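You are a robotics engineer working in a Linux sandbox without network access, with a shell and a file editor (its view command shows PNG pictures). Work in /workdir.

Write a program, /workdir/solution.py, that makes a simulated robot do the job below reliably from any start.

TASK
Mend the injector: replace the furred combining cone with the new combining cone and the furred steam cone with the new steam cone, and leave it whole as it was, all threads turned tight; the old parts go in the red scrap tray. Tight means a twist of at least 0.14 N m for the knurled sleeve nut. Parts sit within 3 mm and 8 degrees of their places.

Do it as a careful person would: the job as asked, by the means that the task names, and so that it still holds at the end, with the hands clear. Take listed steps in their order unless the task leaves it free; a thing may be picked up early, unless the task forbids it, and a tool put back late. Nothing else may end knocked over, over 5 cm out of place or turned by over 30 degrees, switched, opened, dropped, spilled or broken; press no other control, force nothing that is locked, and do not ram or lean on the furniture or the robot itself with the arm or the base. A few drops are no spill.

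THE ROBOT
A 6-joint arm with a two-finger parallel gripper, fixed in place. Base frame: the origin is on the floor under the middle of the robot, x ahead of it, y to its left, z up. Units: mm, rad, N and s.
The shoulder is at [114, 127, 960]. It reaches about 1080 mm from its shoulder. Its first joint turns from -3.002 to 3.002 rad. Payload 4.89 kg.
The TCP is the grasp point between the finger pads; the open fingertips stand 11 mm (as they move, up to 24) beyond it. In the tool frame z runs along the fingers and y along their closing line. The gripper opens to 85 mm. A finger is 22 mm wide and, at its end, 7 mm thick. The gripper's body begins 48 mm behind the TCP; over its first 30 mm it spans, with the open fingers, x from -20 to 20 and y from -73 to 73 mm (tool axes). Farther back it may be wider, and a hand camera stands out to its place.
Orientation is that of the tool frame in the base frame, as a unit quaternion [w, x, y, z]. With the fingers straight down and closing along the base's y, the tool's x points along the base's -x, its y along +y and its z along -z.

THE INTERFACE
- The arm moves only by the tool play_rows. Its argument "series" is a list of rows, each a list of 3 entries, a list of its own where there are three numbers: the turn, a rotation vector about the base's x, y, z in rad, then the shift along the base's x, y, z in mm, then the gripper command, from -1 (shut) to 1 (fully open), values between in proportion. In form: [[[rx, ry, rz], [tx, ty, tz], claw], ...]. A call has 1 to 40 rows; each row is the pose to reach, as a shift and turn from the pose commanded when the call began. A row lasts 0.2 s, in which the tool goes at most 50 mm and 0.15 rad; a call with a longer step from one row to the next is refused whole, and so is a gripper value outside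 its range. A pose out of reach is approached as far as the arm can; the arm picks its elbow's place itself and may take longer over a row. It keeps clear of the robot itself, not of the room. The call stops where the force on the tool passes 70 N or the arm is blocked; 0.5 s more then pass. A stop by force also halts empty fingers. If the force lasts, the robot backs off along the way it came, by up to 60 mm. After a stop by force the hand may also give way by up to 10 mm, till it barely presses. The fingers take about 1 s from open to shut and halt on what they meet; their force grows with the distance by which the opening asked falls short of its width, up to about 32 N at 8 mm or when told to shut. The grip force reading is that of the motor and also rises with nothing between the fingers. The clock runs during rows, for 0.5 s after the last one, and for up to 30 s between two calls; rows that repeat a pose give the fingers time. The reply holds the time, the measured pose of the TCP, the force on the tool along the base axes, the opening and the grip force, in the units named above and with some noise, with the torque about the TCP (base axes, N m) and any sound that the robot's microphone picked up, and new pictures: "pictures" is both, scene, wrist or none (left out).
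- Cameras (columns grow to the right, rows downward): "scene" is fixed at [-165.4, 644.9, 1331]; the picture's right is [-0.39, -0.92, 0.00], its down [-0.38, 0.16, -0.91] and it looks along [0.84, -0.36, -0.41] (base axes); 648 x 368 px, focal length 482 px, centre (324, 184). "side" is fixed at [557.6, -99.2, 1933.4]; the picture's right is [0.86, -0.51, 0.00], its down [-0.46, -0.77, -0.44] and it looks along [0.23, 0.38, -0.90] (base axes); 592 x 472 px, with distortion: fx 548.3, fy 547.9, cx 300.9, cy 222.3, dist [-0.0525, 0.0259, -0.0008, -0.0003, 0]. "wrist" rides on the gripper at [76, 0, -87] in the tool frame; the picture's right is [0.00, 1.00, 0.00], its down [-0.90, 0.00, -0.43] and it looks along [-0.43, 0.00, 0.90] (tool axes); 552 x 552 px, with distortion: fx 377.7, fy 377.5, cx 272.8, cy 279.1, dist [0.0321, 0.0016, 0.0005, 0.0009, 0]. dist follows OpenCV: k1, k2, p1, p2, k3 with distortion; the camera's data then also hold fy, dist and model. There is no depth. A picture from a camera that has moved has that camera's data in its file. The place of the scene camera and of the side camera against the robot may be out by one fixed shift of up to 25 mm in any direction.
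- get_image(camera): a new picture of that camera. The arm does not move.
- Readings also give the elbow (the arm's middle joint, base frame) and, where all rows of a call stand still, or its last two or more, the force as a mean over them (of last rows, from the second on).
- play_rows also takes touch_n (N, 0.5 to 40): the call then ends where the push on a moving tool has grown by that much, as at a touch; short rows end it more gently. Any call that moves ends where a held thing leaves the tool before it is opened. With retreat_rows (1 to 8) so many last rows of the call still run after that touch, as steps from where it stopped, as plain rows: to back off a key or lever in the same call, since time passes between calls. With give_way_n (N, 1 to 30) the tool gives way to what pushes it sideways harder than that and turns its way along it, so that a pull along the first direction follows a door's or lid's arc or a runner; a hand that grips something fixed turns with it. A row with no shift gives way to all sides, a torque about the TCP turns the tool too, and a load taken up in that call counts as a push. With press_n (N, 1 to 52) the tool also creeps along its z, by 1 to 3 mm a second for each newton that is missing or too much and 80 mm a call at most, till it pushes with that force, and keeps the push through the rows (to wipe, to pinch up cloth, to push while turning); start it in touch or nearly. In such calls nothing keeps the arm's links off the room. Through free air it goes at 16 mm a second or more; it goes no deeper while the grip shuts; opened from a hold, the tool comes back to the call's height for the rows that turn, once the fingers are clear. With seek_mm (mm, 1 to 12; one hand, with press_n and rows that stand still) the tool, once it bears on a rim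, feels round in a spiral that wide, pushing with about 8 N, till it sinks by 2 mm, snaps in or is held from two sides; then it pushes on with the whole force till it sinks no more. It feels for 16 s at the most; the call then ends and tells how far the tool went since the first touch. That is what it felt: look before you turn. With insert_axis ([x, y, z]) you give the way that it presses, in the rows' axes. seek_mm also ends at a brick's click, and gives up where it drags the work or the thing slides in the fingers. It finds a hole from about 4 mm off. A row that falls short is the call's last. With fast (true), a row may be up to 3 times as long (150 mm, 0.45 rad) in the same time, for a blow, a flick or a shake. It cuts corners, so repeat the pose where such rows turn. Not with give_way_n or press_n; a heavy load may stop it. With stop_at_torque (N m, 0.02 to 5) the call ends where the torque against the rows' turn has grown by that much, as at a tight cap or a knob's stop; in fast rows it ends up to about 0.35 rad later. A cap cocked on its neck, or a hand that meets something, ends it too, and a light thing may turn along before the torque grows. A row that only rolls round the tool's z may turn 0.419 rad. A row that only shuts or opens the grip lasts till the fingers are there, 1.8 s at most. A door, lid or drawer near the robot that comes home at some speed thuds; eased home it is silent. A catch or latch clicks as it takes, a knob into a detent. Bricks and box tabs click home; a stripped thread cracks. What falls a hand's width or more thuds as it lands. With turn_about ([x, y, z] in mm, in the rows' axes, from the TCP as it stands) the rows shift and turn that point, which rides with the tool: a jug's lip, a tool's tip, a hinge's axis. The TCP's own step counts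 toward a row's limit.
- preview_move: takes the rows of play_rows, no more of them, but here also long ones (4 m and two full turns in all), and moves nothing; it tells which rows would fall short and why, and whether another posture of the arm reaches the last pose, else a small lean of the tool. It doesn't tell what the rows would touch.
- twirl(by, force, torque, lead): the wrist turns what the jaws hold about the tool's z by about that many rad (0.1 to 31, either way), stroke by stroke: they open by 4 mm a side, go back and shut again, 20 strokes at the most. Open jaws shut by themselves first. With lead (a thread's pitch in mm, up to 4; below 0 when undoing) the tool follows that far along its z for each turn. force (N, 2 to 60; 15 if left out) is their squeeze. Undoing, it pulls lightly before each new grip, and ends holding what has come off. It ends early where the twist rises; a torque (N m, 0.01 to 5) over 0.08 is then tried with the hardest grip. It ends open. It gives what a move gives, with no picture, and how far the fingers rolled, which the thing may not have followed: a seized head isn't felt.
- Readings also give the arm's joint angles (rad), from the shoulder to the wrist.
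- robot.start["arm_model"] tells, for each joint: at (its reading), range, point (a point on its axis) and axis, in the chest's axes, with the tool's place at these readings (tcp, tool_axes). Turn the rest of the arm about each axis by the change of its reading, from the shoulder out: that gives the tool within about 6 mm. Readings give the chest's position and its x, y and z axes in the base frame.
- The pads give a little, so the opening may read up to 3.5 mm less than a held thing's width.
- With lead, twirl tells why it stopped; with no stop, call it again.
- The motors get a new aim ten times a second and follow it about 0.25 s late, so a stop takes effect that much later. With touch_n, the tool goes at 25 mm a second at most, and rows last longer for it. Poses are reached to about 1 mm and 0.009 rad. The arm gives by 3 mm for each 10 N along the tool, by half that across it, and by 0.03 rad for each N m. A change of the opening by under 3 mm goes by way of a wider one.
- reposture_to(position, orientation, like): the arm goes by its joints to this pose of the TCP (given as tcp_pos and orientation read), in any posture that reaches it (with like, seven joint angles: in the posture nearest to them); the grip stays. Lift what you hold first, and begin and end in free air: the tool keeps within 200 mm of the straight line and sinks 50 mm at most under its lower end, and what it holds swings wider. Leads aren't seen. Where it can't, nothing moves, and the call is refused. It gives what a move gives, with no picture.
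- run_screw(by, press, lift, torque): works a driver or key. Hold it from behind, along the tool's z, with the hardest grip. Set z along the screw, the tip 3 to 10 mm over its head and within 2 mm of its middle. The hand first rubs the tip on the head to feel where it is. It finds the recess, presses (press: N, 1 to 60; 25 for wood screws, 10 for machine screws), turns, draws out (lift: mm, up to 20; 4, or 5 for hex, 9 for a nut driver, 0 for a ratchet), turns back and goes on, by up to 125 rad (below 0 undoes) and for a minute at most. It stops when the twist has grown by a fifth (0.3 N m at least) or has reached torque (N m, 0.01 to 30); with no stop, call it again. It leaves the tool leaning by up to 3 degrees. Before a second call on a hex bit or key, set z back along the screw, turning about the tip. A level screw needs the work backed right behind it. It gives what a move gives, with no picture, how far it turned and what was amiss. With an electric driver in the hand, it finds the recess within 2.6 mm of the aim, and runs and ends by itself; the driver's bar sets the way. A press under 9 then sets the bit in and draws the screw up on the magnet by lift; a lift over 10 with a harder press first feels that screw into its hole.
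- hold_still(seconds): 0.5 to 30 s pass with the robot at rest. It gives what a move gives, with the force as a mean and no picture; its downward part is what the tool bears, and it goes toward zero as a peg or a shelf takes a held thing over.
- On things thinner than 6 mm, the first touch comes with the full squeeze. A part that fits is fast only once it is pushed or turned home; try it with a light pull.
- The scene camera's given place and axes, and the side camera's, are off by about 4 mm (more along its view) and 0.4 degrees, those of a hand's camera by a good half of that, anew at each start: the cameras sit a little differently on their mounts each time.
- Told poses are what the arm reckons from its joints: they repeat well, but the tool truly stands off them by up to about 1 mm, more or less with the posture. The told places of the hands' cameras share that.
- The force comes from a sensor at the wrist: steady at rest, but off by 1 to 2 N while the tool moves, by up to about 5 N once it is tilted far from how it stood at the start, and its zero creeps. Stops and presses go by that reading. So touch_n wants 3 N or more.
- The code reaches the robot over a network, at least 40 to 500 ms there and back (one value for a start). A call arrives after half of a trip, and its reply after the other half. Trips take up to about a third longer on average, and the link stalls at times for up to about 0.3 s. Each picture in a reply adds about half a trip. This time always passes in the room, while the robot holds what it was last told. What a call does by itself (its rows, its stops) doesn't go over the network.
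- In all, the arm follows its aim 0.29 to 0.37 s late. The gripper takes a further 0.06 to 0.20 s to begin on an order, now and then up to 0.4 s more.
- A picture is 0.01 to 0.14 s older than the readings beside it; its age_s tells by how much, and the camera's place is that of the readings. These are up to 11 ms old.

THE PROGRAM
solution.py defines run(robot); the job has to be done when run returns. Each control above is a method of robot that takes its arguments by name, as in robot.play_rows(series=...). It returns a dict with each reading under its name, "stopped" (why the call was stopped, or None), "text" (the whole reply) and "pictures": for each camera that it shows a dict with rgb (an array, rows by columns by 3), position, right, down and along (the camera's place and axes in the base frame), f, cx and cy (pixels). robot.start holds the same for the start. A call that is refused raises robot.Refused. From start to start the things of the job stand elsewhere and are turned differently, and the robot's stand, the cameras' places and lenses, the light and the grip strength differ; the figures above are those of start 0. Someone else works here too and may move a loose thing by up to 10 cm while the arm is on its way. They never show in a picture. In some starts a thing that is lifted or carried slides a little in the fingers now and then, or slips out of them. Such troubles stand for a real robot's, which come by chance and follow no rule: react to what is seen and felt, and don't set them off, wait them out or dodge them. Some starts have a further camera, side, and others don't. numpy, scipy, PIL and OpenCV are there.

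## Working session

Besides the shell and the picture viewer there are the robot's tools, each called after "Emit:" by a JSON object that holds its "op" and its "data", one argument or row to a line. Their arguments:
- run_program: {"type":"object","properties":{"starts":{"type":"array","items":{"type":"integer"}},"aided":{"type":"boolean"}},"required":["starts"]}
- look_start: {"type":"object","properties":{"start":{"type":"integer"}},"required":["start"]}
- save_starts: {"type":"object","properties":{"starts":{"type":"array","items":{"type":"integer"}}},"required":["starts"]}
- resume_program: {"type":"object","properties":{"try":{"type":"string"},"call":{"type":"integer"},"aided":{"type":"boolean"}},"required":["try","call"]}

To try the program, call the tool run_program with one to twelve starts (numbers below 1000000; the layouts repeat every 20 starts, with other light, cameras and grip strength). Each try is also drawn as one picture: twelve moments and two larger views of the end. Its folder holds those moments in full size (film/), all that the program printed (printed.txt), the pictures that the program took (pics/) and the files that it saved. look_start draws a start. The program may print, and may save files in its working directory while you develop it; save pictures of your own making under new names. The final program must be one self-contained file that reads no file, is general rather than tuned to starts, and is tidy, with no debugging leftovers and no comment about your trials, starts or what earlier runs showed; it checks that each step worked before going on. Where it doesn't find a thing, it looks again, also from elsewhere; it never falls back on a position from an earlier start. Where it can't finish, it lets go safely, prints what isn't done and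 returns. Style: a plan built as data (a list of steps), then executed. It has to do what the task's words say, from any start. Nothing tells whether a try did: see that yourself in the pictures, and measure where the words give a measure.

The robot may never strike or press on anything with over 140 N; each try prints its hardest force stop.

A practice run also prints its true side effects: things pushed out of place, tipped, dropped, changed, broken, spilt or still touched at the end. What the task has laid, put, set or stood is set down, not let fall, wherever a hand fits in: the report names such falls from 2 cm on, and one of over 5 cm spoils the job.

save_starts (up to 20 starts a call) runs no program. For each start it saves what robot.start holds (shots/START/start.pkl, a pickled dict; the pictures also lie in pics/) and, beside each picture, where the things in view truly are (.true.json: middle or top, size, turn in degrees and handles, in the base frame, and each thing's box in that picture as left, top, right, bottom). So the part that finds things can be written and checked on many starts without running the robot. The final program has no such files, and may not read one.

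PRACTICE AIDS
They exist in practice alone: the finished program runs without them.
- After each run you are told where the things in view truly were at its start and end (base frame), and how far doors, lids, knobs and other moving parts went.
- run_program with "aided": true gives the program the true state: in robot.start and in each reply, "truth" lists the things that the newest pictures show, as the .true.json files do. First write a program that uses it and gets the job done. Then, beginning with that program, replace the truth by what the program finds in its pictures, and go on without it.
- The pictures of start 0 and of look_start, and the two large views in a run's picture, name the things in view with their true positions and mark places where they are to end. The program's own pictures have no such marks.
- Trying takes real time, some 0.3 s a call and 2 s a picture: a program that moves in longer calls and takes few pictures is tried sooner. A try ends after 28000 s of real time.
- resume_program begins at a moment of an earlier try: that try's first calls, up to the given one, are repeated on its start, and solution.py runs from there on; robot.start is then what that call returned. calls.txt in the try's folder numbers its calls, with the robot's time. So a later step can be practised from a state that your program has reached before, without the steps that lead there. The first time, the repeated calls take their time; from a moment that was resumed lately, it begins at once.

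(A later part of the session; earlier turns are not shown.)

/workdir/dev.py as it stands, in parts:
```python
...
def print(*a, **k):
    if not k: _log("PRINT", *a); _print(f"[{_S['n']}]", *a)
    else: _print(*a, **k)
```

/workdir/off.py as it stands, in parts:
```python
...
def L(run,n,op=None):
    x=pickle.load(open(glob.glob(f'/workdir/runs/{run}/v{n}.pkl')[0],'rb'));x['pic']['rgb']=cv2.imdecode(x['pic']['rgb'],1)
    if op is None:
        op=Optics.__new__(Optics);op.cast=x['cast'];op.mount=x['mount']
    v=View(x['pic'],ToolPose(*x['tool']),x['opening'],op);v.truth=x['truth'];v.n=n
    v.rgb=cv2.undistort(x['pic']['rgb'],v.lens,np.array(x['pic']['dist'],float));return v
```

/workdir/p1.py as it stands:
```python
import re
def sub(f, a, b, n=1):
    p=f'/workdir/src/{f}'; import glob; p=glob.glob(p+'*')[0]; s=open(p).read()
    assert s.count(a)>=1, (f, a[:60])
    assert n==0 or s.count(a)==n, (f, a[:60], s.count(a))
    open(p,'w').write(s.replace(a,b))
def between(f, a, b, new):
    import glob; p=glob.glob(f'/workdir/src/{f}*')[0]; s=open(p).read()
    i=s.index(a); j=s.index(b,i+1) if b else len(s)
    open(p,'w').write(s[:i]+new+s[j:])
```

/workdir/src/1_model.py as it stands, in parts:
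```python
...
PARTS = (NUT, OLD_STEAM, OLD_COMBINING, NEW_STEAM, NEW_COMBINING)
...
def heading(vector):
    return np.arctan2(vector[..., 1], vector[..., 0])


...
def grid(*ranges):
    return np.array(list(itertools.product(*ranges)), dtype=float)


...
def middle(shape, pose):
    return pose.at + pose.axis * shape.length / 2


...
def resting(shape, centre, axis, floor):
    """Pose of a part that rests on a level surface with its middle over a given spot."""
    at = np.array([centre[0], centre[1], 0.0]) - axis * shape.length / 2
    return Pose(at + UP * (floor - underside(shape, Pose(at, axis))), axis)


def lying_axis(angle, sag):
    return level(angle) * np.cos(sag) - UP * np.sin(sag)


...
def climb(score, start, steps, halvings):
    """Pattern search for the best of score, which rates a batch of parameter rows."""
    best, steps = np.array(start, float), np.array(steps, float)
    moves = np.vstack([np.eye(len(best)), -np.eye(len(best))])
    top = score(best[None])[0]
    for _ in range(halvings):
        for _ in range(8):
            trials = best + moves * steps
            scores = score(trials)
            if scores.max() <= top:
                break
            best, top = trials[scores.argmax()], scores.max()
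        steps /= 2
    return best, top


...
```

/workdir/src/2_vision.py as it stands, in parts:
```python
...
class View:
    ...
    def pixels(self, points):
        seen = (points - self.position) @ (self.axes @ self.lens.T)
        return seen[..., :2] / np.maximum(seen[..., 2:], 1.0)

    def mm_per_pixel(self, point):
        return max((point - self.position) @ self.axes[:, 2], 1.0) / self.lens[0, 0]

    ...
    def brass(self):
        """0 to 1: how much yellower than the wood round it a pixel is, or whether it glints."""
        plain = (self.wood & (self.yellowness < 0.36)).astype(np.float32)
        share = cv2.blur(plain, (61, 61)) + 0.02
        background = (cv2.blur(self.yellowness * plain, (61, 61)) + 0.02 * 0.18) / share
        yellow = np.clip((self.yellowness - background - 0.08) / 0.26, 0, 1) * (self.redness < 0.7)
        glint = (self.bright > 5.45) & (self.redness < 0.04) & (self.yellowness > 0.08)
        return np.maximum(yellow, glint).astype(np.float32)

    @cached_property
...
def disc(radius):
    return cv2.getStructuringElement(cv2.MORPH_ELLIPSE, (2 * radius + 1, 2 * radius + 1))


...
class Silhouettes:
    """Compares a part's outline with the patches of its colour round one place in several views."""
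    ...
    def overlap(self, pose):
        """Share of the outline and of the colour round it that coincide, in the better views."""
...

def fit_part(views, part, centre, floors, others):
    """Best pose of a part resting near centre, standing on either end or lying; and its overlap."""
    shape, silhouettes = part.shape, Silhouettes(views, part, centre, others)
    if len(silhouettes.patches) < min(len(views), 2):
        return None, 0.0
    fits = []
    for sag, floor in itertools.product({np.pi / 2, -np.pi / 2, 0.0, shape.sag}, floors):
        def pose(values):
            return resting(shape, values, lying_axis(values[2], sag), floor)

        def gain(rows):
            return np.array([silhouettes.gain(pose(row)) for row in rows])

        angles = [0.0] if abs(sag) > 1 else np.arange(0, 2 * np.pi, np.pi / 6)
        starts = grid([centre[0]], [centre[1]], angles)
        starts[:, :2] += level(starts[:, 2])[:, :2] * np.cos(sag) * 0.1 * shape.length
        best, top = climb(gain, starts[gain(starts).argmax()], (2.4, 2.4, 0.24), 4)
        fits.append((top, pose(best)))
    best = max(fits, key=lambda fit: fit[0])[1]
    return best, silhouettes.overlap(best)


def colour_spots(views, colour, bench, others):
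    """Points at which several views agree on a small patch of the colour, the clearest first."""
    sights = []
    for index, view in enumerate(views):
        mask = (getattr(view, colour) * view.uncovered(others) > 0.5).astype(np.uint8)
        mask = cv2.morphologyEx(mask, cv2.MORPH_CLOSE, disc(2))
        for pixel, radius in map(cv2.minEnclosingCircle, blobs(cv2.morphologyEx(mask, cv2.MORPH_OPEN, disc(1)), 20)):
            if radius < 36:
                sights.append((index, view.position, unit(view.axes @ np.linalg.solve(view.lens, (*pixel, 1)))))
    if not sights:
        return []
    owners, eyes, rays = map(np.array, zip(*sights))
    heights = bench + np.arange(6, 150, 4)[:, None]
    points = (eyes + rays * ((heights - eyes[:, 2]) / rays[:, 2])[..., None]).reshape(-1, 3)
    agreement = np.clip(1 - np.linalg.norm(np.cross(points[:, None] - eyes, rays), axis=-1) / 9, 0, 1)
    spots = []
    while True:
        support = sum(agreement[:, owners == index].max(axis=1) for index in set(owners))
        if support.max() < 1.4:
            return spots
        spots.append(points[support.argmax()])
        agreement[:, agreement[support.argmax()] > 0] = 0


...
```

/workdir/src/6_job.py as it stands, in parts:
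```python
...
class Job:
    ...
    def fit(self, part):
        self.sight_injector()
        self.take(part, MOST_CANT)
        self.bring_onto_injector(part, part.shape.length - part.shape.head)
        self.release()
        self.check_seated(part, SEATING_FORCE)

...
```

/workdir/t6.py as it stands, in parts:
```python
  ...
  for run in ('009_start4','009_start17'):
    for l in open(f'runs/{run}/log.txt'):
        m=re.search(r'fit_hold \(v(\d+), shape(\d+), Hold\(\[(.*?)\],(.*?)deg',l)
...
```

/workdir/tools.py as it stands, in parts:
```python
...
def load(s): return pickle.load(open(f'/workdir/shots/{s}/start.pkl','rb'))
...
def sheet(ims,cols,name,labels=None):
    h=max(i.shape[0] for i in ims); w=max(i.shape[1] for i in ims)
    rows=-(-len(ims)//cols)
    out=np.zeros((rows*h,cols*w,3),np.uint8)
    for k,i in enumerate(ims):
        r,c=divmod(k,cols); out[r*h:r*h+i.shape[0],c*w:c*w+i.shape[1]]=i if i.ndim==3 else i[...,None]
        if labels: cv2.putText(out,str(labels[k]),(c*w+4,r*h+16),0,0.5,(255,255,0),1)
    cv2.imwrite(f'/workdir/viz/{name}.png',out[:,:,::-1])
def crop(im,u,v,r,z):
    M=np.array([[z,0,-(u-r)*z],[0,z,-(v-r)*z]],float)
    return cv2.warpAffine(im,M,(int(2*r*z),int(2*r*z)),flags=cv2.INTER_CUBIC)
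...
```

```bash
cd /workdir && grep -n "^\. \|TRUE HOLD\|MISHAP\|: the " runs/015_start4/log.txt | cut -c1-220 | head -120
```

```text
53:33 t63 play39 {'touch_n': 4} <[651.5 512.9 995.8] yaw30 tilt0> roll0.02 w0.0 F[-0.5, 0.2, 0.7] T0.01 STOP stopped in row 16: the force on the tool changed by as much as was ask  
137:   . TRUE HOLD middle [ 0.1 -0.2 11.3] believed [-0.2  0.  12.4] tilt 0 believed 0
141:90 t198 play16 {'touch_n': 4} <[771.5 472.4 892.8] yaw30 tilt1> roll-0.10 w27.2 F[-0.9, -0.3, -0.3] T0.02 STOP stopped in row 14: the force on the tool changed by as much as was ask  
159:   . TRUE HOLD middle [ 0.4 -0.6 23.6] believed [ 0.2  0.  23.5] tilt 0 believed 0
165:   . TRUE HOLD middle [ 0.3 -0.5 23.8] believed [ 0.2  0.  23.5] tilt 0 believed 0
169:106 t230 play16 {'touch_n': 4} <[537.5 645.8 898.2] yaw45 tilt0> roll-0.02 w11.6 F[-0.2, 0.4, -0.2] T0.02 STOP stopped in row 14: the force on the tool changed by as much as was ask  
188:   . TRUE HOLD middle [-0.4 -0.5 26.2] believed [-0.2  0.  27.1] tilt 1 believed 1
194:   . TRUE HOLD middle [-0.4  0.4 26.5] believed [-0.2  0.  27.1] tilt 1 believed 0
198:123 t265 play16 {'touch_n': 4} <[553.7 622.7 904.5] yaw-240 tilt0> roll-1.37 w15.2 F[-1.5, 1.0, 0.2] T0.02 STOP stopped in row 14: the force on the tool changed by as much as was ask  
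226:   . TRUE HOLD middle [ 0.2  0.1 26.3] believed [-0.2  0.  27.2] tilt 2 believed 0
230:141 t305 play22 {'touch_n': 4} <[652.  512.8 964.6] yaw30 tilt0> roll0.01 w14.8 F[-1.0, 0.4, -0.1] T0.01 STOP stopped in row 20: the force on the tool changed by as much as was ask  
240:148 t319 play27 {'touch_n': 4} <[652.5 512.9 975.6] yaw30 tilt0> roll0.02 w0.0 F[-1.8, 0.4, 0.2] T0.02 STOP stopped in row 19: the force on the tool changed by as much as was ask  
243:151 t324 play9 {'touch_n': 4} <[652.2 513.  975.5] yaw30 tilt0> roll0.02 w0.0 F[-1.5, -0.1, -0.1] T0.01 STOP stopped in row 5: the force on the tool changed by as much as was aske  
280:   . TRUE HOLD middle [-3.3 -0.  23.4] believed [-4.   0.  24.3] tilt 90 believed 90
284:174 t388 play16 {'touch_n': 4} <[721.8 602.6 885.4] yaw-225 tilt46> roll-1.57 w12.3 F[0.1, -3.1, -0.9] T0.24 STOP stopped in row 14: the force on the tool changed by as much as was ask  
312:   . TRUE HOLD middle [-9.9  0.1 19.8] believed [-8.1  0.  20.8] tilt 178 believed 0
316:193 t441 play17 {'touch_n': 4} <[634.8 502.2 970.1] yaw30 tilt44> roll0.02 w12.0 F[-4.8, -1.5, 0.2] T-0.07 STOP stopped in row 17: the force on the tool changed by as much as was ask  
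325:200 t456 play37 {'touch_n': 4} <[652.7 512.9 997.4] yaw30 tilt0> roll0.02 w0.0 F[-1.0, 0.8, 0.4] T0.02 STOP stopped in row 15: the force on the tool changed by as much as was ask  
328:203 t461 play9 {'touch_n': 4} <[652.7 513.1 997.5] yaw30 tilt0> roll0.02 w0.0 F[-1.0, 0.1, 0.9] T0.02 STOP stopped in row 6: the force on the tool changed by as much as was aske  
331:PRINT fit the new steam cone: the new steam cone sits +6.7 mm off its seat
348:217 t489 play39 {'touch_n': 4} <[652.9 512.7 997.4] yaw30 tilt0> roll0.01 w0.0 F[-1.4, 0.1, 0.7] T0.02 STOP stopped in row 22: the force on the tool changed by as much as was ask  
376:235 t526 play39 {'touch_n': 4} <[652.5 513.1 997.2] yaw30 tilt0> roll0.02 w0.0 F[-0.5, -0.1, 0.9] T0.02 STOP stopped in row 22: the force on the tool changed by as much as was ask  
402:   . TRUE HOLD middle [-4.5 -0.3 21.9] believed [-0.1  0.  23. ] tilt 176 believed 0
406:251 t560 play17 {'touch_n': 4} <[648.7 511.3 985.1] yaw30 tilt0> roll0.02 w12.3 F[-0.7, 0.4, 0.7] T0.02 STOP stopped in row 10: the force on the tool changed by as much as was ask  
410:PRINT fit the new steam cone: the new steam cone does not go on
415:   . TRUE HOLD middle [-3.8 -0.  20.9] believed [-0.1  0.  23. ] tilt 179 believed 0
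418:   . TRUE HOLD middle [-3.8 -0.1 21. ] believed [-0.1  0.  23. ] tilt 167 believed 13
421:   . TRUE HOLD middle [-3.9  0.  20.7] believed [-0.1  0.  23. ] tilt 180 believed 0
424:   . TRUE HOLD middle [-3.9 -0.4 21.3] believed [-0.1  0.  23. ] tilt 168 believed 12
427:   . TRUE HOLD middle [-4.5  0.1 21.3] believed [-0.1  0.  23. ] tilt 180 believed 0
432:   . TRUE HOLD middle [-3.9  0.  21.5] believed [-0.1  0.  23. ] tilt 180 believed 0
435:   . TRUE HOLD middle [-3.7 -0.2 21.3] believed [-0.1  0.  23. ] tilt 149 believed 32
443:   . TRUE HOLD middle [-4.5  0.2 21.4] believed [-0.1  0.  23. ] tilt 180 believed 0
447:273 t614 play17 {'touch_n': 4} <[652.8 513.6 984.1] yaw30 tilt0> roll0.02 w12.3 F[-0.3, 0.5, -0.1] T0.01 STOP stopped in row 11: the force on the tool changed by as much as was ask  
451:PRINT fit the new steam cone: the new steam cone does not go on
456:   . TRUE HOLD middle [-3.7 -0.5 20.6] believed [-0.1  0.  23. ] tilt 177 believed 0
459:   . TRUE HOLD middle [-4.2  0.  20.7] believed [-0.1  0.  23. ] tilt 169 believed 13
462:   . TRUE HOLD middle [-3.7  0.2 21.1] believed [-0.1  0.  23. ] tilt 178 believed 0
465:   . TRUE HOLD middle [-3.8  0.  20.3] believed [-0.1  0.  23. ] tilt 170 believed 13
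468:   . TRUE HOLD middle [-3.8 -0.2 20.7] believed [-0.1  0.  23. ] tilt 178 believed 0
473:   . TRUE HOLD middle [-3.6  0.  20.8] believed [-0.1  0.  23. ] tilt 178 believed 0
476:   . TRUE HOLD middle [-3.8 -0.5 21.1] believed [-0.1  0.  23. ] tilt 151 believed 32
484:   . TRUE HOLD middle [-4.1 -0.4 20.5] believed [-0.1  0.  23. ] tilt 178 believed 0
488:295 t670 play17 {'touch_n': 4} <[652.6 513.  984. ] yaw30 tilt0> roll0.02 w12.3 F[-0.6, -0.6, 1.1] T0.01 STOP stopped in row 11: the force on the tool changed by as much as was ask  
498:303 t700 play38 {'touch_n': 4} <[652.8 513.3 994.7] yaw30 tilt0> roll0.02 w0.0 F[-1.0, 0.0, -0.7] T0.02 STOP stopped in row 17: the force on the tool changed by as much as was ask  
501:306 t706 play9 {'touch_n': 4} <[653.  512.8 975.7] yaw30 tilt0> roll0.01 w0.0 F[-0.7, 0.3, 0.0] T0.02 STOP stopped in row 7: the force on the tool changed by as much as was aske  
504:PRINT fit the new steam cone: the new steam cone sits -15.1 mm off its seat
521:320 t736 play39 {'touch_n': 4} <[652.8 513.1 975.5] yaw30 tilt0> roll0.02 w0.0 F[-1.1, 0.0, 0.4] T0.02 STOP stopped in row 33: the force on the tool changed by as much as was ask  
557:   . TRUE HOLD middle [ 4.7 -0.2 19.4] believed [ 5.7  0.  22.2] tilt 91 believed 90
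561:342 t784 play16 {'touch_n': 4} <[714.3 613.  885.7] yaw30 tilt12> roll0.08 w12.3 F[-1.7, -0.5, 0.2] T0.01 STOP stopped in row 15: the force on the tool changed by as much as was ask  
588:   . TRUE HOLD middle [ 7.4 -0.3 19.9] believed [ 4.6  0.  20.9] tilt 92 believed 90
592:361 t829 play16 {'touch_n': 4} <[713.2 613.2 887.1] yaw-30 tilt11> roll1.17 w12.3 F[-1.1, -1.5, 0.0] T0.08 STOP stopped in row 14: the force on the tool changed by as much as was ask  
620:   . TRUE HOLD middle [11.  -0.1 19.6] believed [10.2  0.  20.5] tilt 92 believed 90
624:381 t880 play16 {'touch_n': 4} <[718.7 615.6 887.5] yaw30 tilt11> roll0.08 w11.6 F[-1.0, -0.1, 0.3] T0.01 STOP stopped in row 14: the force on the tool changed by as much as was ask  
651:   . TRUE HOLD middle [10.8  0.  19.7] believed [10.2  0.  20.6] tilt 92 believed 90
655:400 t923 play16 {'touch_n': 4} <[718.2 615.7 887.8] yaw30 tilt11> roll0.08 w11.6 F[-1.1, -0.4, -0.6] T0.02 STOP stopped in row 15: the force on the tool changed by as much as was ask  
659:PRINT fit the new steam cone: the new steam cone could not be gripped the right way round
```

```bash
cd /workdir && cat > t20.py <<'EOF'
from off import *
import re,os
cases=[]
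for run in sorted(os.listdir('runs')):
    if not os.path.exists(f'runs/{run}/log.txt') or int(run[:3])<9: continue
    cur=None
    for l in open(f'runs/{run}/log.txt'):
        m=re.match(r'== inspect \(, ([a-z ]+), \[(.*?)\]',l)
        if m: cur=(m[1],np.array(m[2].split(),float)); continue
        m=re.search(r'fit_part \(\(v(\d+), v(\d+), v(\d+)\), ([a-z ]+),.*-> (.*)',l)
        if m and cur and m[4]==cur[0]:
            ns=[int(m[i]) for i in (1,2,3)]
            if not os.path.exists(f'runs/{run}/v{ns[2]}.pkl'): continue
            tr=L(run,ns[2]).truth
            t=[t for k,t in tr.items() if k.endswith(cur[0])]
            t=t[0] if t else None
            cases.append((run,ns,cur[0],cur[1],t))
            d=np.linalg.norm(np.array(t['centre'])-cur[1]) if t else 999
            print(len(cases)-1,run,ns,cur[0],'d%.0f'%d,t and (t['centre'],t['tilt']),re.sub(' +',' ',m[5])[:90])
            cur=None
pickle.dump(cases,open('cases.pkl','wb'))
print(cases[-1][-1])
EOF
python3 t20.py
```

```text
0 009_start17 [111, 113, 115] new combining cone d607 ([793.0, 240.0, 874.0], 0) (([537.64 792.6 859.66], [0. 0. 1.]), 0.575) 
1 009_start17 [135, 137, 139] new combining cone d9 ([793.0, 240.0, 874.0], 0) (([792.4 240.67 887.66], [ 0. 0. -1.]), 0.887) 
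2 009_start17 [164, 166, 168] new combining cone d19 ([753.0, 356.0, 872.0], 116) (([715.83 363.28 867.16], [ 0.92 -0.39 0. ]), 0.433) 
3 009_start17 [184, 186, 188] new combining cone d491 ([753.0, 356.0, 872.0], 116) (([533.99 790.78 859.66], [0. 0. 1.]), 0.653) 
4 009_start17 [210, 213, 215] new combining cone d482 ([753.0, 356.0, 872.0], 116) (([531.25 788.09 887.66], [ 0. 0. -1.]), 0.640) 
5 009_start4 [159, 161, 164] new combining cone d5 ([773.0, 369.0, 884.0], 0) (([773.64 369.49 897.56], [ 0. 0. -1.]), 0.873) 
6 009_start4 [191, 193, 196] new steam cone d77 ([841.0, 329.0, 866.0], 90) (([779.34 367.09 869.56], [0. 0. 1.]), 0.000) 
7 009_start4 [199, 201, 203] new steam cone d3 ([841.0, 329.0, 866.0], 90) (([847.07 319.75 865.56], [-0.55 0.83 0. ]), 0.827) 
8 015_start0 [36, 38, 40] new combining cone d8 ([688.0, 314.0, 874.0], 0) (([688.67 314.1 887.65], [ 0. 0. -1.]), 0.913) 
9 015_start0 [42, 44, 47] new steam cone d5 ([748.0, 408.0, 881.0], 0) (([748.32 408.37 891.65], [ 0. 0. -1.]), 0.847) 
10 015_start0 [159, 161, 163] new combining cone d3 ([753.0, 272.0, 867.0], 75) (([764.97 265.16 870.24], [-0.81 0.53 -0.26]), 0.908) 
11 015_start0 [179, 181, 183] new combining cone d1 ([669.0, 630.0, 867.0], 90) (([679.13 619.67 867.15], [-0.69 0.72 0. ]), 0.884) 
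12 015_start0 [199, 201, 204] new combining cone d9 ([701.0, 631.0, 867.0], 90) (([713.35 632.16 867.15], [-1. 0. 0.]), 0.650) 
13 015_start0 [225, 227, 230] new combining cone d3 ([701.0, 631.0, 867.0], 90) (([688.64 635.01 867.15], [ 0.97 -0.25 0. ]), 0.884) 
14 015_start0 [247, 249, 251] new combining cone d1 ([849.0, 468.0, 867.0], 90) (([842.91 456.4 867.15], [0.5 0.87 0. ]), 0.916) 
15 015_start1 [36, 38, 40] new combining cone d4 ([581.0, 506.0, 874.0], 0) (([580.92 506.06 887.88], [ 0. 0. -1.]), 0.898) 
16 015_start1 [42, 44, 46] new steam cone d1 ([712.0, 614.0, 871.0], 0) (([712.04 614.57 881.88], [ 0. 0. -1.]), 0.856) 
17 015_start14 [36, 38, 40] new combining cone d178 ([754.0, 380.0, 867.0], 75) (([632.22 510.12 860.07], [0. 0. 1.]), 0.667) 
18 015_start14 [42, 44, 47] new combining cone d1 ([754.0, 380.0, 867.0], 75) (([765.86 378.91 870.66], [-0.95 0.17 -0.26]), 0.839) 
19 015_start14 [49, 51, 53] new steam cone d4 ([633.0, 509.0, 871.0], 0) (([631.92 509.22 882.07], [ 0. 0. -1.]), 0.887) 
20 015_start14 [140, 142, 144] new combining cone d2 ([754.0, 380.0, 867.0], 75) (([766.16 378.91 870.66], [-0.95 0.17 -0.26]), 0.780) 
21 015_start14 [159, 161, 164] new combining cone d4 ([644.0, 655.0, 867.0], 90) (([649.41 647.87 867.57], [-0.72 0.69 0. ]), 0.636) 
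22 015_start14 [185, 187, 190] new combining cone d3 ([644.0, 655.0, 867.0], 90) (([630.27 662.39 867.57], [ 0.87 -0.5 0. ]), 0.877) 
23 015_start17 [36, 38, 40] new combining cone d4 ([793.0, 240.0, 874.0], 0) (([792.27 239.91 887.66], [ 0. 0. -1.]), 0.900) 
24 015_start17 [42, 44, 46] new steam cone d7 ([759.0, 442.0, 866.0], 92) (([751.93 450.7 865.66], [ 0.61 -0.79 0. ]), 0.794) 
25 015_start17 [157, 159, 161] new steam cone d0 ([759.0, 442.0, 866.0], 92) (([751.95 450.69 865.66], [ 0.6 -0.8 0. ]), 0.817) 
26 015_start17 [217, 219, 222] new steam cone d11 ([698.0, 627.0, 866.0], 92) (([706.03 625.72 865.66], [-0.98 0.18 0. ]), 0.730) 
27 015_start17 [253, 255, 257] new steam cone d17 ([716.0, 629.0, 866.0], 92) (([709.99 638.34 865.66], [ 0.49 -0.87 0. ]), 0.816) 
28 015_start17 [272, 274, 276] new steam cone d0 ([768.0, 604.0, 866.0], 92) (([771.08 597.56 865.66], [-0.42 0.91 0. ]), 0.748) 
29 015_start4 [36, 38, 40] new combining cone d6 ([773.0, 369.0, 884.0], 0) (([773.48 369.57 897.56], [ 0. 0. -1.]), 0.875) 
30 015_start4 [43, 45, 47] new steam cone d3 ([841.0, 329.0, 866.0], 90) (([847.14 319.8 865.56], [-0.55 0.83 0. ]), 0.833) 
31 015_start4 [158, 160, 162] new steam cone d0 ([841.0, 329.0, 866.0], 90) (([846.96 319.73 865.56], [-0.53 0.85 0. ]), 0.837) 
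32 015_start4 [179, 181, 183] new steam cone d1 ([732.0, 592.0, 866.0], 90) (([726.83 598.37 865.56], [ 0.69 -0.72 0. ]), 0.738) 
33 015_start4 [327, 329, 331] new steam cone d4 ([597.0, 510.0, 892.0], 92) (([606.78 514.63 888.56], [-0.92 -0.39 0. ]), 0.718) 
34 015_start4 [347, 349, 351] new steam cone d2 ([714.0, 612.0, 866.0], 92) (([707.46 608.74 865.56], [0.88 0.47 0. ]), 0.763) 
35 015_start4 [366, 368, 370] new steam cone d4 ([710.0, 615.0, 866.0], 92) (([719.69 608.77 865.56], [-0.85 0.53 0. ]), 0.859) 
36 015_start4 [386, 388, 390] new steam cone d1 ([713.0, 612.0, 866.0], 92) (([722.39 617.84 865.56], [-0.85 -0.53 0. ]), 0.874) 
37 015_start5 [38, 40, 42] new combining cone d5 ([480.0, 558.0, 874.0], 0) (([480.12 558.47 888.17], [ 0. 0. -1.]), 0.915) 
38 015_start5 [44, 46, 48] new steam cone d2 ([711.0, 371.0, 881.0], 0) (([711.28 371.66 892.17], [ 0. 0. -1.]), 0.880) 
39 015_start5 [156, 158, 160] new combining cone d3 ([537.0, 504.0, 868.0], 90) (([526.28 513.6 867.67], [ 0.76 -0.65 0. ]), 0.861) 
40 015_start5 [176, 178, 181] new combining cone d2 ([587.0, 701.0, 868.0], 90) (([580.03 713.79 867.67], [ 0.5 -0.87 0. ]), 0.897) 
41 015_start5 [208, 210, 212] new combining cone d9 ([586.0, 701.0, 867.0], 75) (([578.72 713.03 870.76], [ 0.49 -0.83 -0.26]), 0.891) 
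42 015_start5 [241, 243, 246] new combining cone d3 ([510.0, 771.0, 868.0], 90) (([516.78 783.43 867.67], [-0.47 -0.88 0. ]), 0.925) 
43 015_start5 [262, 264, 267] new combining cone d4 ([587.0, 698.0, 867.0], 90) (([581.41 702.32 860.17], [0. 0. 1.]), 0.685) 
44 015_start5 [294, 296, 298] new combining cone d4 ([593.0, 702.0, 867.0], 75) (([579.1 707.82 870.76], [ 0.91 -0.33 -0.26]), 0.891) 
45 015_start7 [36, 38, 41] new combining cone d10 ([841.0, 420.0, 874.0], 0) (([840.71 420.37 887.98], [ 0. 0. -1.]), 0.869) 
46 015_start7 [43, 45, 48] new steam cone d3 ([680.0, 646.0, 871.0], 0) (([679.58 645.76 881.98], [ 0. 0. -1.]), 0.910) 
47 015_start9 [36, 38, 40] new combining cone d2 ([763.0, 333.0, 884.0], 0) (([763.59 333.07 897.84], [ 0. 0. -1.]), 0.895) 
48 015_start9 [42, 44, 46] new steam cone d1 ([729.0, 381.0, 881.0], 0) (([729.26 380.61 891.84], [ 0. 0. -1.]), 0.902) 
{'name': 'new steam cone', 'centre': [729.0, 381.0, 881.0], 'size': [12.0, 12.0, 22.0], 'yaw': -46.0, 'tilt': 0, 'foot_top_z': [870.0, 892.0]}
```

```bash
cd /workdir && cat > t21.py <<'EOF'
from off import *
import sys
cases=pickle.load(open('cases.pkl','rb'))
ims=[];lab=[]
for k in map(int,sys.argv[1:]):
    run,ns,name,spot,t=cases[k]
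    op=None
    row=[];row2=[]
    for n in ns:
        v=L(run,n); c=np.array(t['centre']); u=v.pixels(c); r=24/v.mm_per_pixel(c); z=100/r
        im=crop(v.rgb,u[0],u[1],r,z)[:199,:199]; row.append(np.clip(im*1.3,0,255).astype(np.uint8))
        m=crop((v.brass*255).astype(np.uint8),u[0],u[1],r,z)[:199,:199]; f=crop((v.free*255).astype(np.uint8),u[0],u[1],r,z)[:199,:199]
        row2.append(np.stack([m,m,np.maximum(m,255-f)],-1))
        lab.append(f'{k} {v.mm_per_pixel(c):.2f}')
    ims+=row+row2; lab+=['']*3
sheet(ims,6,'a',lab)
EOF
python3 t21.py 12 21 43 24 30 32
```

```text
(no output)
```

View /workdir/viz/a.png

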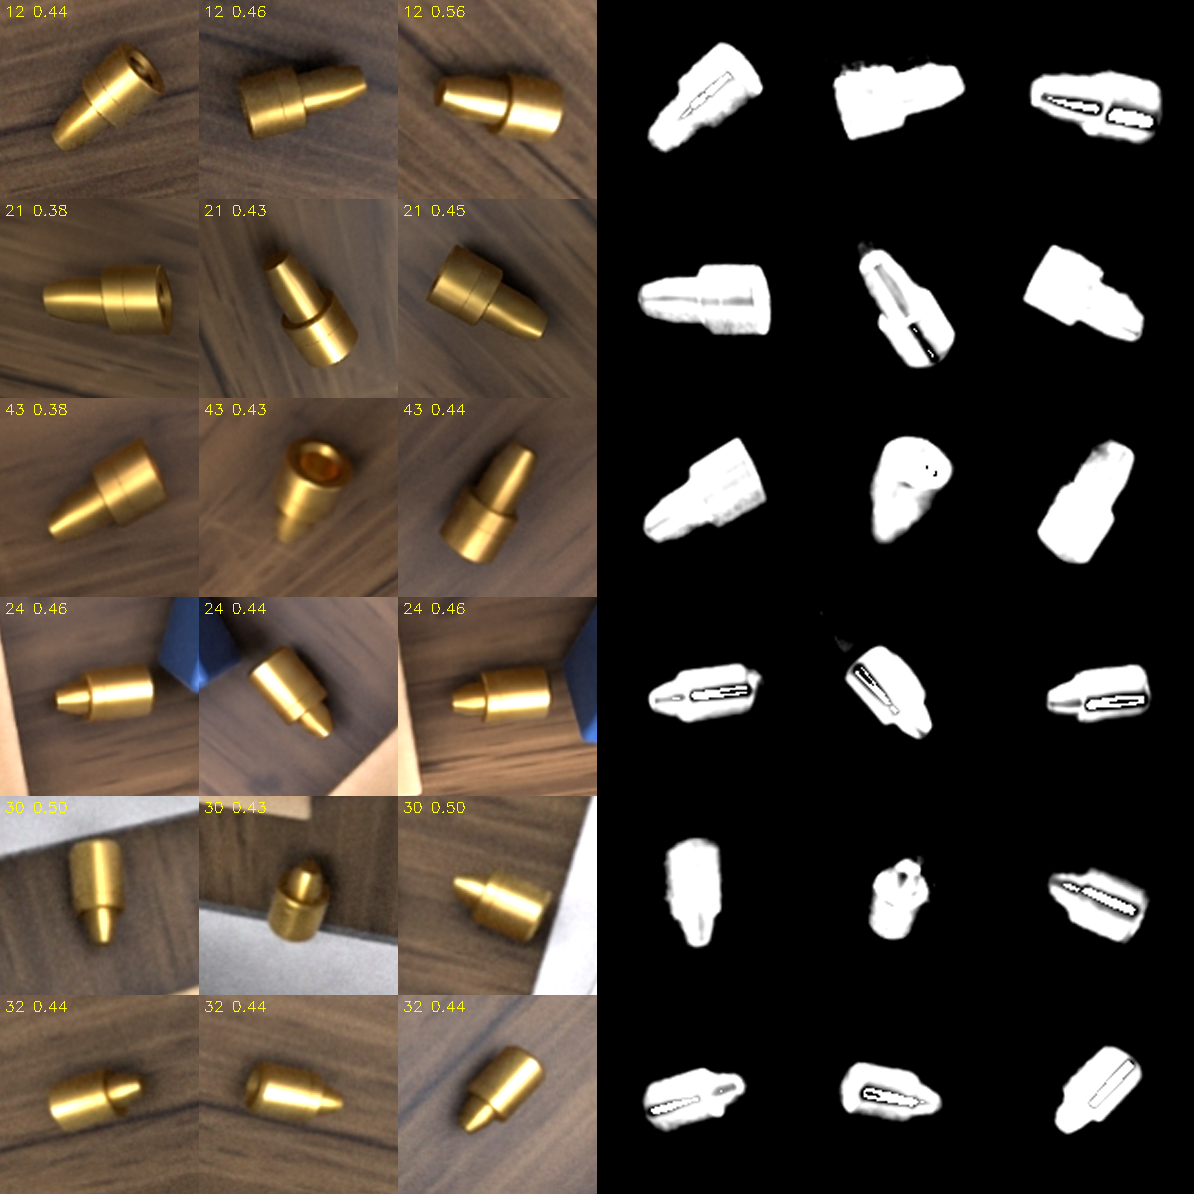

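```bash
cd /workdir && cat > e1.py <<'EOF'
from p1 import *
between('2','def fit_part','def colour_spots','''def fit_part(views, part, centre, floors, others):
    """Best pose of a part resting near centre, standing on either end or lying; and its overlap."""
    shape, silhouettes = part.shape, Silhouettes(views, part, centre, others)
    if len(silhouettes.patches) < min(len(views), 2):
        return None, 0.0
    fits = []
    for sag, floor in itertools.product({np.pi / 2, -np.pi / 2, 0.0, shape.sag}, floors):
        def pose(values):
            return resting(shape, values, lying_axis(values[2], sag), floor)

        def gain(rows):
            return np.array([silhouettes.gain(pose(row)) for row in rows])

        best, top = climb(gain, (*centre[:2], 0), (4, 4, 0), 1)
        if abs(sag) > 1:
            starts = [best]
        else:
            starts = grid(best[:1], best[1:2], np.arange(0, 2 * np.pi, np.pi / 8)).reshape(2, -1, 3)
            starts = starts[:, sum(map(gain, starts)).argmax()]
        for start in starts:
            best, top = climb(gain, start, (2, 2, 0.2 * (abs(sag) < 1)), 4)
            fits.append((top, pose(best)))
    best = max(fits, key=lambda fit: fit[0])[1]
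    return best, silhouettes.overlap(best)


''')
sub('1','''    moves = np.vstack([np.eye(len(best)), -np.eye(len(best))])
''','''    moves = np.vstack([np.eye(len(best))[steps > 0], -np.eye(len(best))[steps > 0]])
''')
sub('2','''        return np.maximum(yellow, glint).astype(np.float32)
''','''        return cv2.morphologyEx(np.maximum(yellow, glint).astype(np.float32), cv2.MORPH_CLOSE, disc(2))
''')
EOF
python3 e1.py
cat > t22.py <<'EOF'
from off import *
import sys
cases=pickle.load(open('cases.pkl','rb'))
P={p.name:p for p in PARTS}
for k,(run,ns,name,spot,t) in enumerate(cases):
    if k<8: continue
    vs=[L(run,n) for n in ns]; part=P[name]
    z=t['foot_top_z'][0] if np.linalg.norm(np.array(t['centre'])-spot)<30 else 860
    floors=[859.8] if z<866 else [859.8,869.8] if z<875 else [859.8,882.8]
    t0=time.process_time(); pose,ov=fit_part(vs,part,spot,floors,[]); dt=time.process_time()-t0
    s=Silhouettes(vs,part,spot,[])
    riv=[fit_part(vs,r,spot,floors,[])[1] for r in PARTS if r.colour==part.colour and r is not part]
    print(k,name[4:9],'err',middle(part.shape,pose)-t['centre'],'tilt',t['tilt'],round(np.degrees(np.arccos(-pose.axis[2]))),'hd',round(np.degrees(heading(pose.axis))),'ov %.2f'%ov,np.array(riv),'%.1fs'%dt)
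EOF
python3 t22.py
```

```text
8 combi err [ 0.77 -0.1  -0.2 ] tilt 0 0 hd 0 ov 0.92 [0.28 0.6 ] 0.1s
9 steam err [ 0.37  0.37 -0.2 ] tilt 0 0 hd 0 ov 0.88 [0.2  0.66] 0.1s
10 combi err [ 0.57  0.62 -0.21] tilt 75 75 hd 146 ov 0.91 [0.32 0.64] 0.1s
11 combi err [ 0.1  -0.09  0.3 ] tilt 90 90 hd 135 ov 0.91 [0.28 0.67] 0.1s
12 combi err [1.1  0.66 0.3 ] tilt 90 90 hd -15 ov 0.90 [0.29 0.68] 0.1s
13 combi err [1.16 0.7  0.3 ] tilt 90 90 hd -15 ov 0.90 [0.29 0.68] 0.1s
14 combi err [0.91 0.6  0.3 ] tilt 90 90 hd 59 ov 0.91 [0.27 0.69] 0.1s
15 combi err [-0.08  0.01 -0.2 ] tilt 0 0 hd 0 ov 0.90 [0.26 0.61] 0.1s
16 steam err [-0.06  0.57 -0.2 ] tilt 0 0 hd 0 ov 0.86 [0.17 0.67] 0.1s
17 combi err [-121.58  130.32    6.8 ] tilt 75 180 hd 0 ov 0.67 [0.2 0.9] 0.1s
18 combi err [-1.34  1.03 -0.21] tilt 75 75 hd 170 ov 0.85 [0.28 0.64] 0.1s
19 steam err [-1.08  0.32 -0.2 ] tilt 0 0 hd 0 ov 0.89 [0.19 0.68] 0.1s
20 combi err [-1.45  1.58 -0.21] tilt 75 75 hd 171 ov 0.81 [0.25 0.62] 0.1s
21 combi err [-1.67  0.56  0.3 ] tilt 90 90 hd -30 ov 0.88 [0.31 0.66] 0.1s
22 combi err [-1.48  0.29  0.3 ] tilt 90 90 hd -31 ov 0.89 [0.29 0.67] 0.1s
23 combi err [-0.88  0.06 -0.2 ] tilt 0 0 hd 0 ov 0.91 [0.27 0.63] 0.1s
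24 steam err [-0.45  0.04 -0.2 ] tilt 92 90 hd -51 ov 0.87 [0.21 0.64] 0.1s
25 steam err [-0.6  -0.01 -0.2 ] tilt 92 90 hd -52 ov 0.88 [0.21 0.64] 0.0s
26 steam err [-0.3   0.34 -0.2 ] tilt 92 90 hd -17 ov 0.90 [0.2  0.64] 0.1s
27 steam err [-0.59 -0.11 -0.2 ] tilt 92 90 hd -59 ov 0.91 [0.2  0.68] 0.1s
28 steam err [ 0.16 -0.36 -0.2 ] tilt 92 90 hd -70 ov 0.84 [0.17 0.63] 0.1s
29 combi err [ 0.63  0.62 -0.2 ] tilt 0 0 hd 0 ov 0.88 [0.27 0.67] 0.2s
30 steam err [-0.07 -0.02 -0.2 ] tilt 90 90 hd 124 ov 0.83 [0.19 0.62] 0.1s
31 steam err [ 0.33 -0.02 -0.2 ] tilt 90 90 hd 124 ov 0.85 [0.19 0.63] 0.0s
32 steam err [ 0.49  0.13 -0.2 ] tilt 90 90 hd 136 ov 0.88 [0.19 0.62] 0.1s
33 steam err [-0.48  0.51 -3.2 ] tilt 92 90 hd -153 ov 0.73 [0.28 0.57] 0.1s
34 steam err [-0.16  0.1  -0.2 ] tilt 92 90 hd -149 ov 0.89 [0.2  0.59] 0.1s
35 steam err [-0.16 -0.15 -0.2 ] tilt 92 90 hd 150 ov 0.89 [0.2  0.62] 0.1s
36 steam err [-0.16  0.1  -0.2 ] tilt 92 90 hd -149 ov 0.89 [0.2  0.59] 0.1s
37 combi err [-0.03  0.52 -0.2 ] tilt 0 0 hd 0 ov 0.92 [0.27 0.62] 0.1s
38 steam err [ 0.23  0.51 -0.2 ] tilt 0 0 hd 0 ov 0.90 [0.19 0.7 ] 0.1s
39 combi err [ 0.04  0.74 -0.7 ] tilt 90 90 hd -42 ov 0.91 [0.28 0.66] 0.1s
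40 combi err [ 0.13  0.74 -0.7 ] tilt 90 90 hd -59 ov 0.91 [0.32 0.67] 0.1s
41 combi err [-0.45  0.56 -0.21] tilt 75 75 hd -58 ov 0.91 [0.28 0.7 ] 0.1s
42 combi err [ 0.35  0.38 -0.7 ] tilt 90 90 hd -119 ov 0.93 [0.34 0.65] 0.1s
43 combi err [-0.14  1.02  0.3 ] tilt 90 90 hd -31 ov 0.90 [0.32 0.71] 0.1s
44 combi err [-1.15  1.27 -0.21] tilt 75 75 hd -20 ov 0.90 [0.3  0.73] 0.1s
45 combi err [-0.39  0.37 -0.2 ] tilt 0 0 hd 0 ov 0.88 [0.26 0.61] 0.1s
46 steam err [-0.57 -0.39 -0.2 ] tilt 0 0 hd 0 ov 0.92 [0.17 0.67] 0.1s
47 combi err [ 0.49 -0.13 -0.2 ] tilt 0 0 hd 0 ov 0.90 [0.28 0.68] 0.2s
48 steam err [ 0.16 -0.59 -0.2 ] tilt 0 0 hd 0 ov 0.90 [0.19 0.65] 0.1s
```

```bash
cd /workdir && grep -n "#####" runs/015_start9/log.txt; awk '/##### screw/{f=1} f' runs/015_start9/log.txt | cut -d'|' -f1 | sed -e "s/{'pictures': 'wrist'}/PIC/; s/stopped in //; s/  */ /g" | cut -c1-200 | head -75; cat runs/015_start9/printed.txt | tail -30 | cut -c1-300
```

```text
1:##### find the injector and map the bench
23:##### calibrate the wrist camera
58:##### find the new combining cone
76:##### find the new steam cone
93:##### unscrew the sleeve nut and stand it aside
148:##### put the furred steam cone in the scrap tray
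177:##### put the furred combining cone in the scrap tray
206:##### fit the new combining cone
250:##### fit the new steam cone
294:##### screw the sleeve nut on tight
##### screw the sleeve nut on tight
== sight_injector ()
179 t394 play4 <[ 670.3 615.5 1047.6] yaw30 tilt17> roll0.12 w0.0 F[-0.7, 1.9, 0.9] T-0.09 
180 t395 play1 PIC <[ 670.4 615.4 1047.5] yaw30 tilt17> roll0.12 w0.0 F[-0.9, 1.6, 1.1] T-0.07 
181 t400 play23 <[ 670.9 521.4 1042.1] yaw-120 tilt0> roll2.63 w0.0 F[0.2, 0.9, 0.0] T0.04 
182 t401 play1 PIC <[ 670.9 521.4 1042. ] yaw-120 tilt0> roll2.63 w0.0 F[0.0, 1.2, 0.2] T0.03 
 . spot_rings (v180, shape22, [664.77 611.66 966.57], 6) -> ([665.33 611.89 966.57], 0.274) 
 . spot_rings (v182, shape22, [664.77 611.66 966.57], 6) -> ([665.55 611.18 966.57], 0.267) 
 . triangulate ((v180, v182), ([665.33 611.89 966.57], [665.55 611.18 966.57]), 966.565, 0.500) -> ([665.42 611.54 966.53], 0.366) 
== pick (, sleeve nut, 0.060)
 . grasp (, shape42, ([564.17 631.66 901.84], [-0. -0. -1.]), 0.060) -> <[564.2 631.7 893.8] yaw30 tilt0> 
 . room [27.95] Hold([ 0. 0. -8.08],0.0deg)
183 t403 play1 <[ 670.9 521.5 1042. ] yaw-120 tilt0> roll2.63 w34.8 F[0.1, 1.3, 0.2] T0.02 
184 t409 play25 <[564.2 632.2 945.4] yaw30 tilt0> roll0.21 w34.8 F[0.0, 0.6, 0.9] T0.02 
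185 t410 play1 PIC <[564.2 632.2 945.5] yaw30 tilt0> roll0.21 w34.8 F[0.1, 0.6, 0.9] T0.03 
 . spot_rings (v185, shape42, [564.17 631.66 901.84], 4) -> ([563.49 631.3 901.84], 0.361) 
 . last_look (, sleeve nut, ([564.17 631.66 901.84], [-0. -0. -1.])) -> ([563.49 631.3 901.84], [-0. -0. -1.]) 
186 t414 play13 {'touch_n': 4} <[563.4 630.9 897.7] yaw30 tilt0> roll0.20 w34.8 F[0.0, 1.0, 0.9] T0.02 
187 t416 play4 {'touch_n': 4} <[563.4 630.8 894.2] yaw30 tilt0> roll0.20 w34.8 F[0.1, 0.9, 1.1] T0.02 
188 t417 play1 <[563.4 630.9 894.3] yaw30 tilt0> roll0.20 w27.6 F[0.2, 1.1, 1.0] T0.03 
189 t419 play8 <[563.5 631.4 945.5] yaw30 tilt0> roll0.20 w27.6 F[-0.1, 0.6, -1.2] T0.02 
== bring_onto_injector (, sleeve nut, 16, -4.400)
 . upright (, Hold([-0.33 0. -7.64],-0.0deg), [665.42 611.54 971.84], 35.200, -4.400) -> <[665.7 611.5 964.2] yaw-195 tilt0> 
190 t426 play26 <[ 665.6 611.4 1016.8] yaw-195 tilt0> roll-2.24 w27.6 F[-0.5, -0.3, -0.9] T0.01 
 . TRUE HOLD middle [-0.8 -0.5 13.7] believed [-0.3 0. 13.4] tilt 1 believed 0
191 t427 play1 PIC <[ 665.7 611.3 1016.7] yaw-195 tilt0> roll-2.24 w27.6 F[-0.3, 0.5, -0.5] T0.03 
 . fit_hold (v191, shape42, Hold([-0.33 0. -7.64],-0.0deg)) -> Hold([-0.33 0. -7.64],-0.0deg) 
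192 t429 play9 {'touch_n': 4} <[665.8 611.5 988.6] yaw-195 tilt0> roll-2.25 w27.6 F[0.4, 0.6, -0.9] T0.04 
193 t433 play23 {'touch_n': 4} <[664.9 612.1 968.9] yaw-195 tilt0> roll-2.25 w27.2 F[-0.4, 0.4, -1.3] T0.03 STOP row 16: the force on the tool changed by as much as was ask 
194 t434 hold0 {'seconds': 0.6} <[665.1 611.9 971.1] yaw-195 tilt0> roll-2.25 w27.2 F[-0.8, 0.7, -0.9] T0.03 
195 t437 play6 {'press_n': 8} <[665.1 611.9 968.5] yaw-195 tilt0> roll-2.24 w27.2 F[-0.6, 0.1, 7.0] T0.01 
196 t450 play40 {'stop_at_torque': 0.08} <[664. 612.3 967.5] yaw-87 tilt0> roll2.15 w27.2 F[-4.9, 0.7, 9.0] T0.05 
197 t452 play1 <[663.9 612.4 967.6] yaw-87 tilt0> roll2.15 w37.6 F[-0.2, 0.0, 1.0] T0.02 
198 t456 play12 <[665.7 611.8 963. ] yaw-195 tilt0> roll-2.24 w37.6 F[0.1, 0.4, 0.8] T0.03 
199 t457 play1 <[665.5 611.5 962.8] yaw-195 tilt0> roll-2.24 w28.0 F[-0.7, -1.4, 0.5] T0.03 
200 t470 play40 {'stop_at_torque': 0.08} <[664.2 613.3 962.1] yaw-87 tilt0> roll2.16 w28.0 F[-1.7, 4.9, 2.8] T0.06 
201 t472 play1 <[664.1 613.4 962.1] yaw-88 tilt0> roll2.16 w37.2 F[0.2, 0.9, 0.8] T0.03 
202 t475 play12 <[665.2 611.8 960.5] yaw-195 tilt0> roll-2.24 w37.2 F[-0.3, 1.1, 1.1] T0.02 
203 t476 play1 <[665.2 611.6 960.6] yaw-195 tilt0> roll-2.24 w27.6 F[-0.3, 0.0, 1.3] T0.03 
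204 t486 play40 {'stop_at_torque': 0.08} <[664.2 612.7 960.1] yaw-87 tilt0> roll2.15 w27.6 F[-2.8, 4.3, 1.9] T0.04 
205 t488 play1 <[664.1 612.8 960.1] yaw-87 tilt0> roll2.15 w37.2 F[0.0, 0.7, 0.6] T0.02 
206 t491 play12 <[665.2 611.9 958.8] yaw-195 tilt0> roll-2.24 w37.2 F[0.1, 0.7, 1.1] T0.03 
207 t493 play1 <[665.2 611.8 958.9] yaw-195 tilt0> roll-2.25 w27.6 F[0.7, -0.3, 0.6] T0.03 
208 t506 play40 {'stop_at_torque': 0.08} <[664. 611.6 958.3] yaw-87 tilt0> roll2.15 w27.2 F[-3.1, 0.4, 1.8] T0.06 
209 t507 play1 <[665.1 611.3 957.5] yaw-87 tilt0> roll2.15 w37.6 F[-0.1, 0.8, 1.2] T0.02 
210 t511 play12 <[665.2 611.6 958.1] yaw-196 tilt0> roll-2.24 w37.6 F[0.0, 1.0, 0.5] T0.03 
211 t512 play1 <[665.3 611.8 958.1] yaw-195 tilt0> roll-2.24 w28.0 F[0.2, 2.1, 0.7] T0.02 
212 t522 play40 {'stop_at_torque': 0.08} <[664.2 612.9 957.5] yaw-87 tilt0> roll2.16 w28.0 F[-3.4, 3.1, 1.5] T0.04 
213 t524 play1 <[664.1 612.9 957.4] yaw-87 tilt0> roll2.16 w37.2 F[0.2, 0.6, 0.8] T0.02 
214 t528 play12 <[665.2 611.6 956.5] yaw-195 tilt0> roll-2.24 w37.2 F[0.0, 0.3, 0.4] T0.01 
215 t529 play1 <[665.4 611.7 956.8] yaw-195 tilt0> roll-2.24 w27.6 F[0.3, 1.2, 0.8] T0.03 
216 t536 play40 {'stop_at_torque': 0.08} <[664.1 612.2 956.5] yaw-20 tilt0> roll0.98 w27.2 F[-0.1, 0.7, 1.5] T-0.12 STOP row 31: the torque grew by the amount asked; the commanded 
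217 t538 play1 <[664.1 612.2 956.5] yaw-19 tilt0> roll0.96 w37.6 F[0.3, 0.3, 1.0] T0.02 
218 t541 play9 <[664.1 612.1 956.3] yaw-194 tilt0> roll-2.25 w37.6 F[0.1, 0.5, 0.6] T0.02 
219 t542 play1 <[664. 612.1 956.6] yaw-194 tilt0> roll-2.26 w27.6 F[0.0, 0.4, 1.6] T0.01 
220 t545 play40 {'stop_at_torque': 0.19} <[663.7 612.3 956.6] yaw-200 tilt0> roll-2.15 w27.2 F[0.2, 1.0, 0.5] T-0.01 STOP row 8: the torque grew by the amount asked; the commanded p 
221 t546 play1 <[663.7 612.3 956.6] yaw-200 tilt0> roll-2.16 w37.6 F[0.2, 0.6, 0.7] T0.03 
222 t547 play1 <[663.7 612.3 956.6] yaw-195 tilt0> roll-2.25 w37.6 F[-0.3, 0.3, 0.9] T0.03 
223 t549 play1 <[663.7 612.2 956.7] yaw-195 tilt0> roll-2.25 w27.6 F[-0.2, 0.1, 1.2] T0.01 
224 t550 play40 {'stop_at_torque': 0.08} <[663.7 612.3 956.7] yaw-202 tilt0> roll-2.12 w27.2 F[0.4, 0.4, 0.9] T-0.15 STOP row 3: the torque grew by the amount asked; the commanded p 
225 t552 play1 <[663.7 612.3 956.7] yaw-202 tilt0> roll-2.13 w37.6 F[0.6, 0.2, 0.9] T0.03 
226 t553 play1 <[663.6 612.3 956.7] yaw-194 tilt0> roll-2.26 w37.6 F[0.7, 0.8, 0.8] T0.01 
227 t554 play1 <[663.6 612.3 956.8] yaw-194 tilt0> roll-2.26 w27.6 F[0.2, 0.4, 1.0] T0.01 
228 t559 play40 {'stop_at_torque': 0.19} <[663.4 612.4 956.4] yaw-203 tilt0> roll-2.10 w27.2 F[0.4, 0.2, 0.6] T0.02 STOP row 12: the torque grew by the amount asked; the commanded 
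229 t560 play1 <[663.4 612.4 956.4] yaw-203 tilt0> roll-2.10 w37.6 F[0.1, 0.3, 0.4] T0.03 
230 t561 play1 <[663.4 612.4 956.3] yaw-195 tilt0> roll-2.25 w37.6 F[0.4, 0.5, 0.8] T0.02 
231 t563 play1 <[663.4 612.3 956.4] yaw-195 tilt0> roll-2.25 w27.6 F[0.7, -0.2, 1.4] T0.01 
232 t564 play40 {'stop_at_torque': 0.08} <[663.3 612.3 956.4] yaw-196 tilt0> roll-2.23 w27.6 F[-0.5, 0.2, 0.4] T-0.16 STOP row 2: the torque grew by the amount asked; the commanded p 
233 t565 play1 <[663.3 612.3 956.4] yaw-195 tilt0> roll-2.24 w37.2 F[0.4, 0.4, 0.9] T0.02 
234 t566 play1 <[663.3 612.3 956.3] yaw-195 tilt0> roll-2.25 w37.2 F[0.6, 0.5, 0.6] T0.01 
235 t568 play1 <[663.3 612.3 956.4] yaw-195 tilt0> roll-2.25 w27.6 F[0.5, 0.5, 0.8] T0.01 
236 t571 play40 {'stop_at_torque': 0.19} <[663.3 612.4 956.4] yaw-202 tilt0> roll-2.12 w27.2 F[0.7, 0.2, 1.0] T-0.02 STOP row 10: the torque grew by the amount asked; the commanded 
237 t573 play1 <[663.3 612.4 956.4] yaw-202 tilt0> roll-2.12 w37.6 F[0.5, 0.5, 0.6] T0.03 
238 t574 play1 <[663.3 612.4 956.4] yaw-195 tilt0> roll-2.24 w37.6 F[0.2, 0.7, 0.8] T0.03 
239 t575 play1 <[663.2 612.3 956.4] yaw-195 tilt0> roll-2.24 w27.6 F[-0.2, -0.3, 1.3] T0.02 
[245] screw the sleeve nut on tight: the sleeve nut does not come tight
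[359] screw the sleeve nut on tight: the sleeve nut does not come tight
[473] screw the sleeve nut on tight: the sleeve nut does not come tight
[587] screw the sleeve nut on tight: the sleeve nut does not come tight
[701] screw the sleeve nut on tight: the sleeve nut does not come tight
[815] screw the sleeve nut on tight: the sleeve nut does not come tight
[817] Not done: screw the sleeve nut on tight; take the hand clear
```

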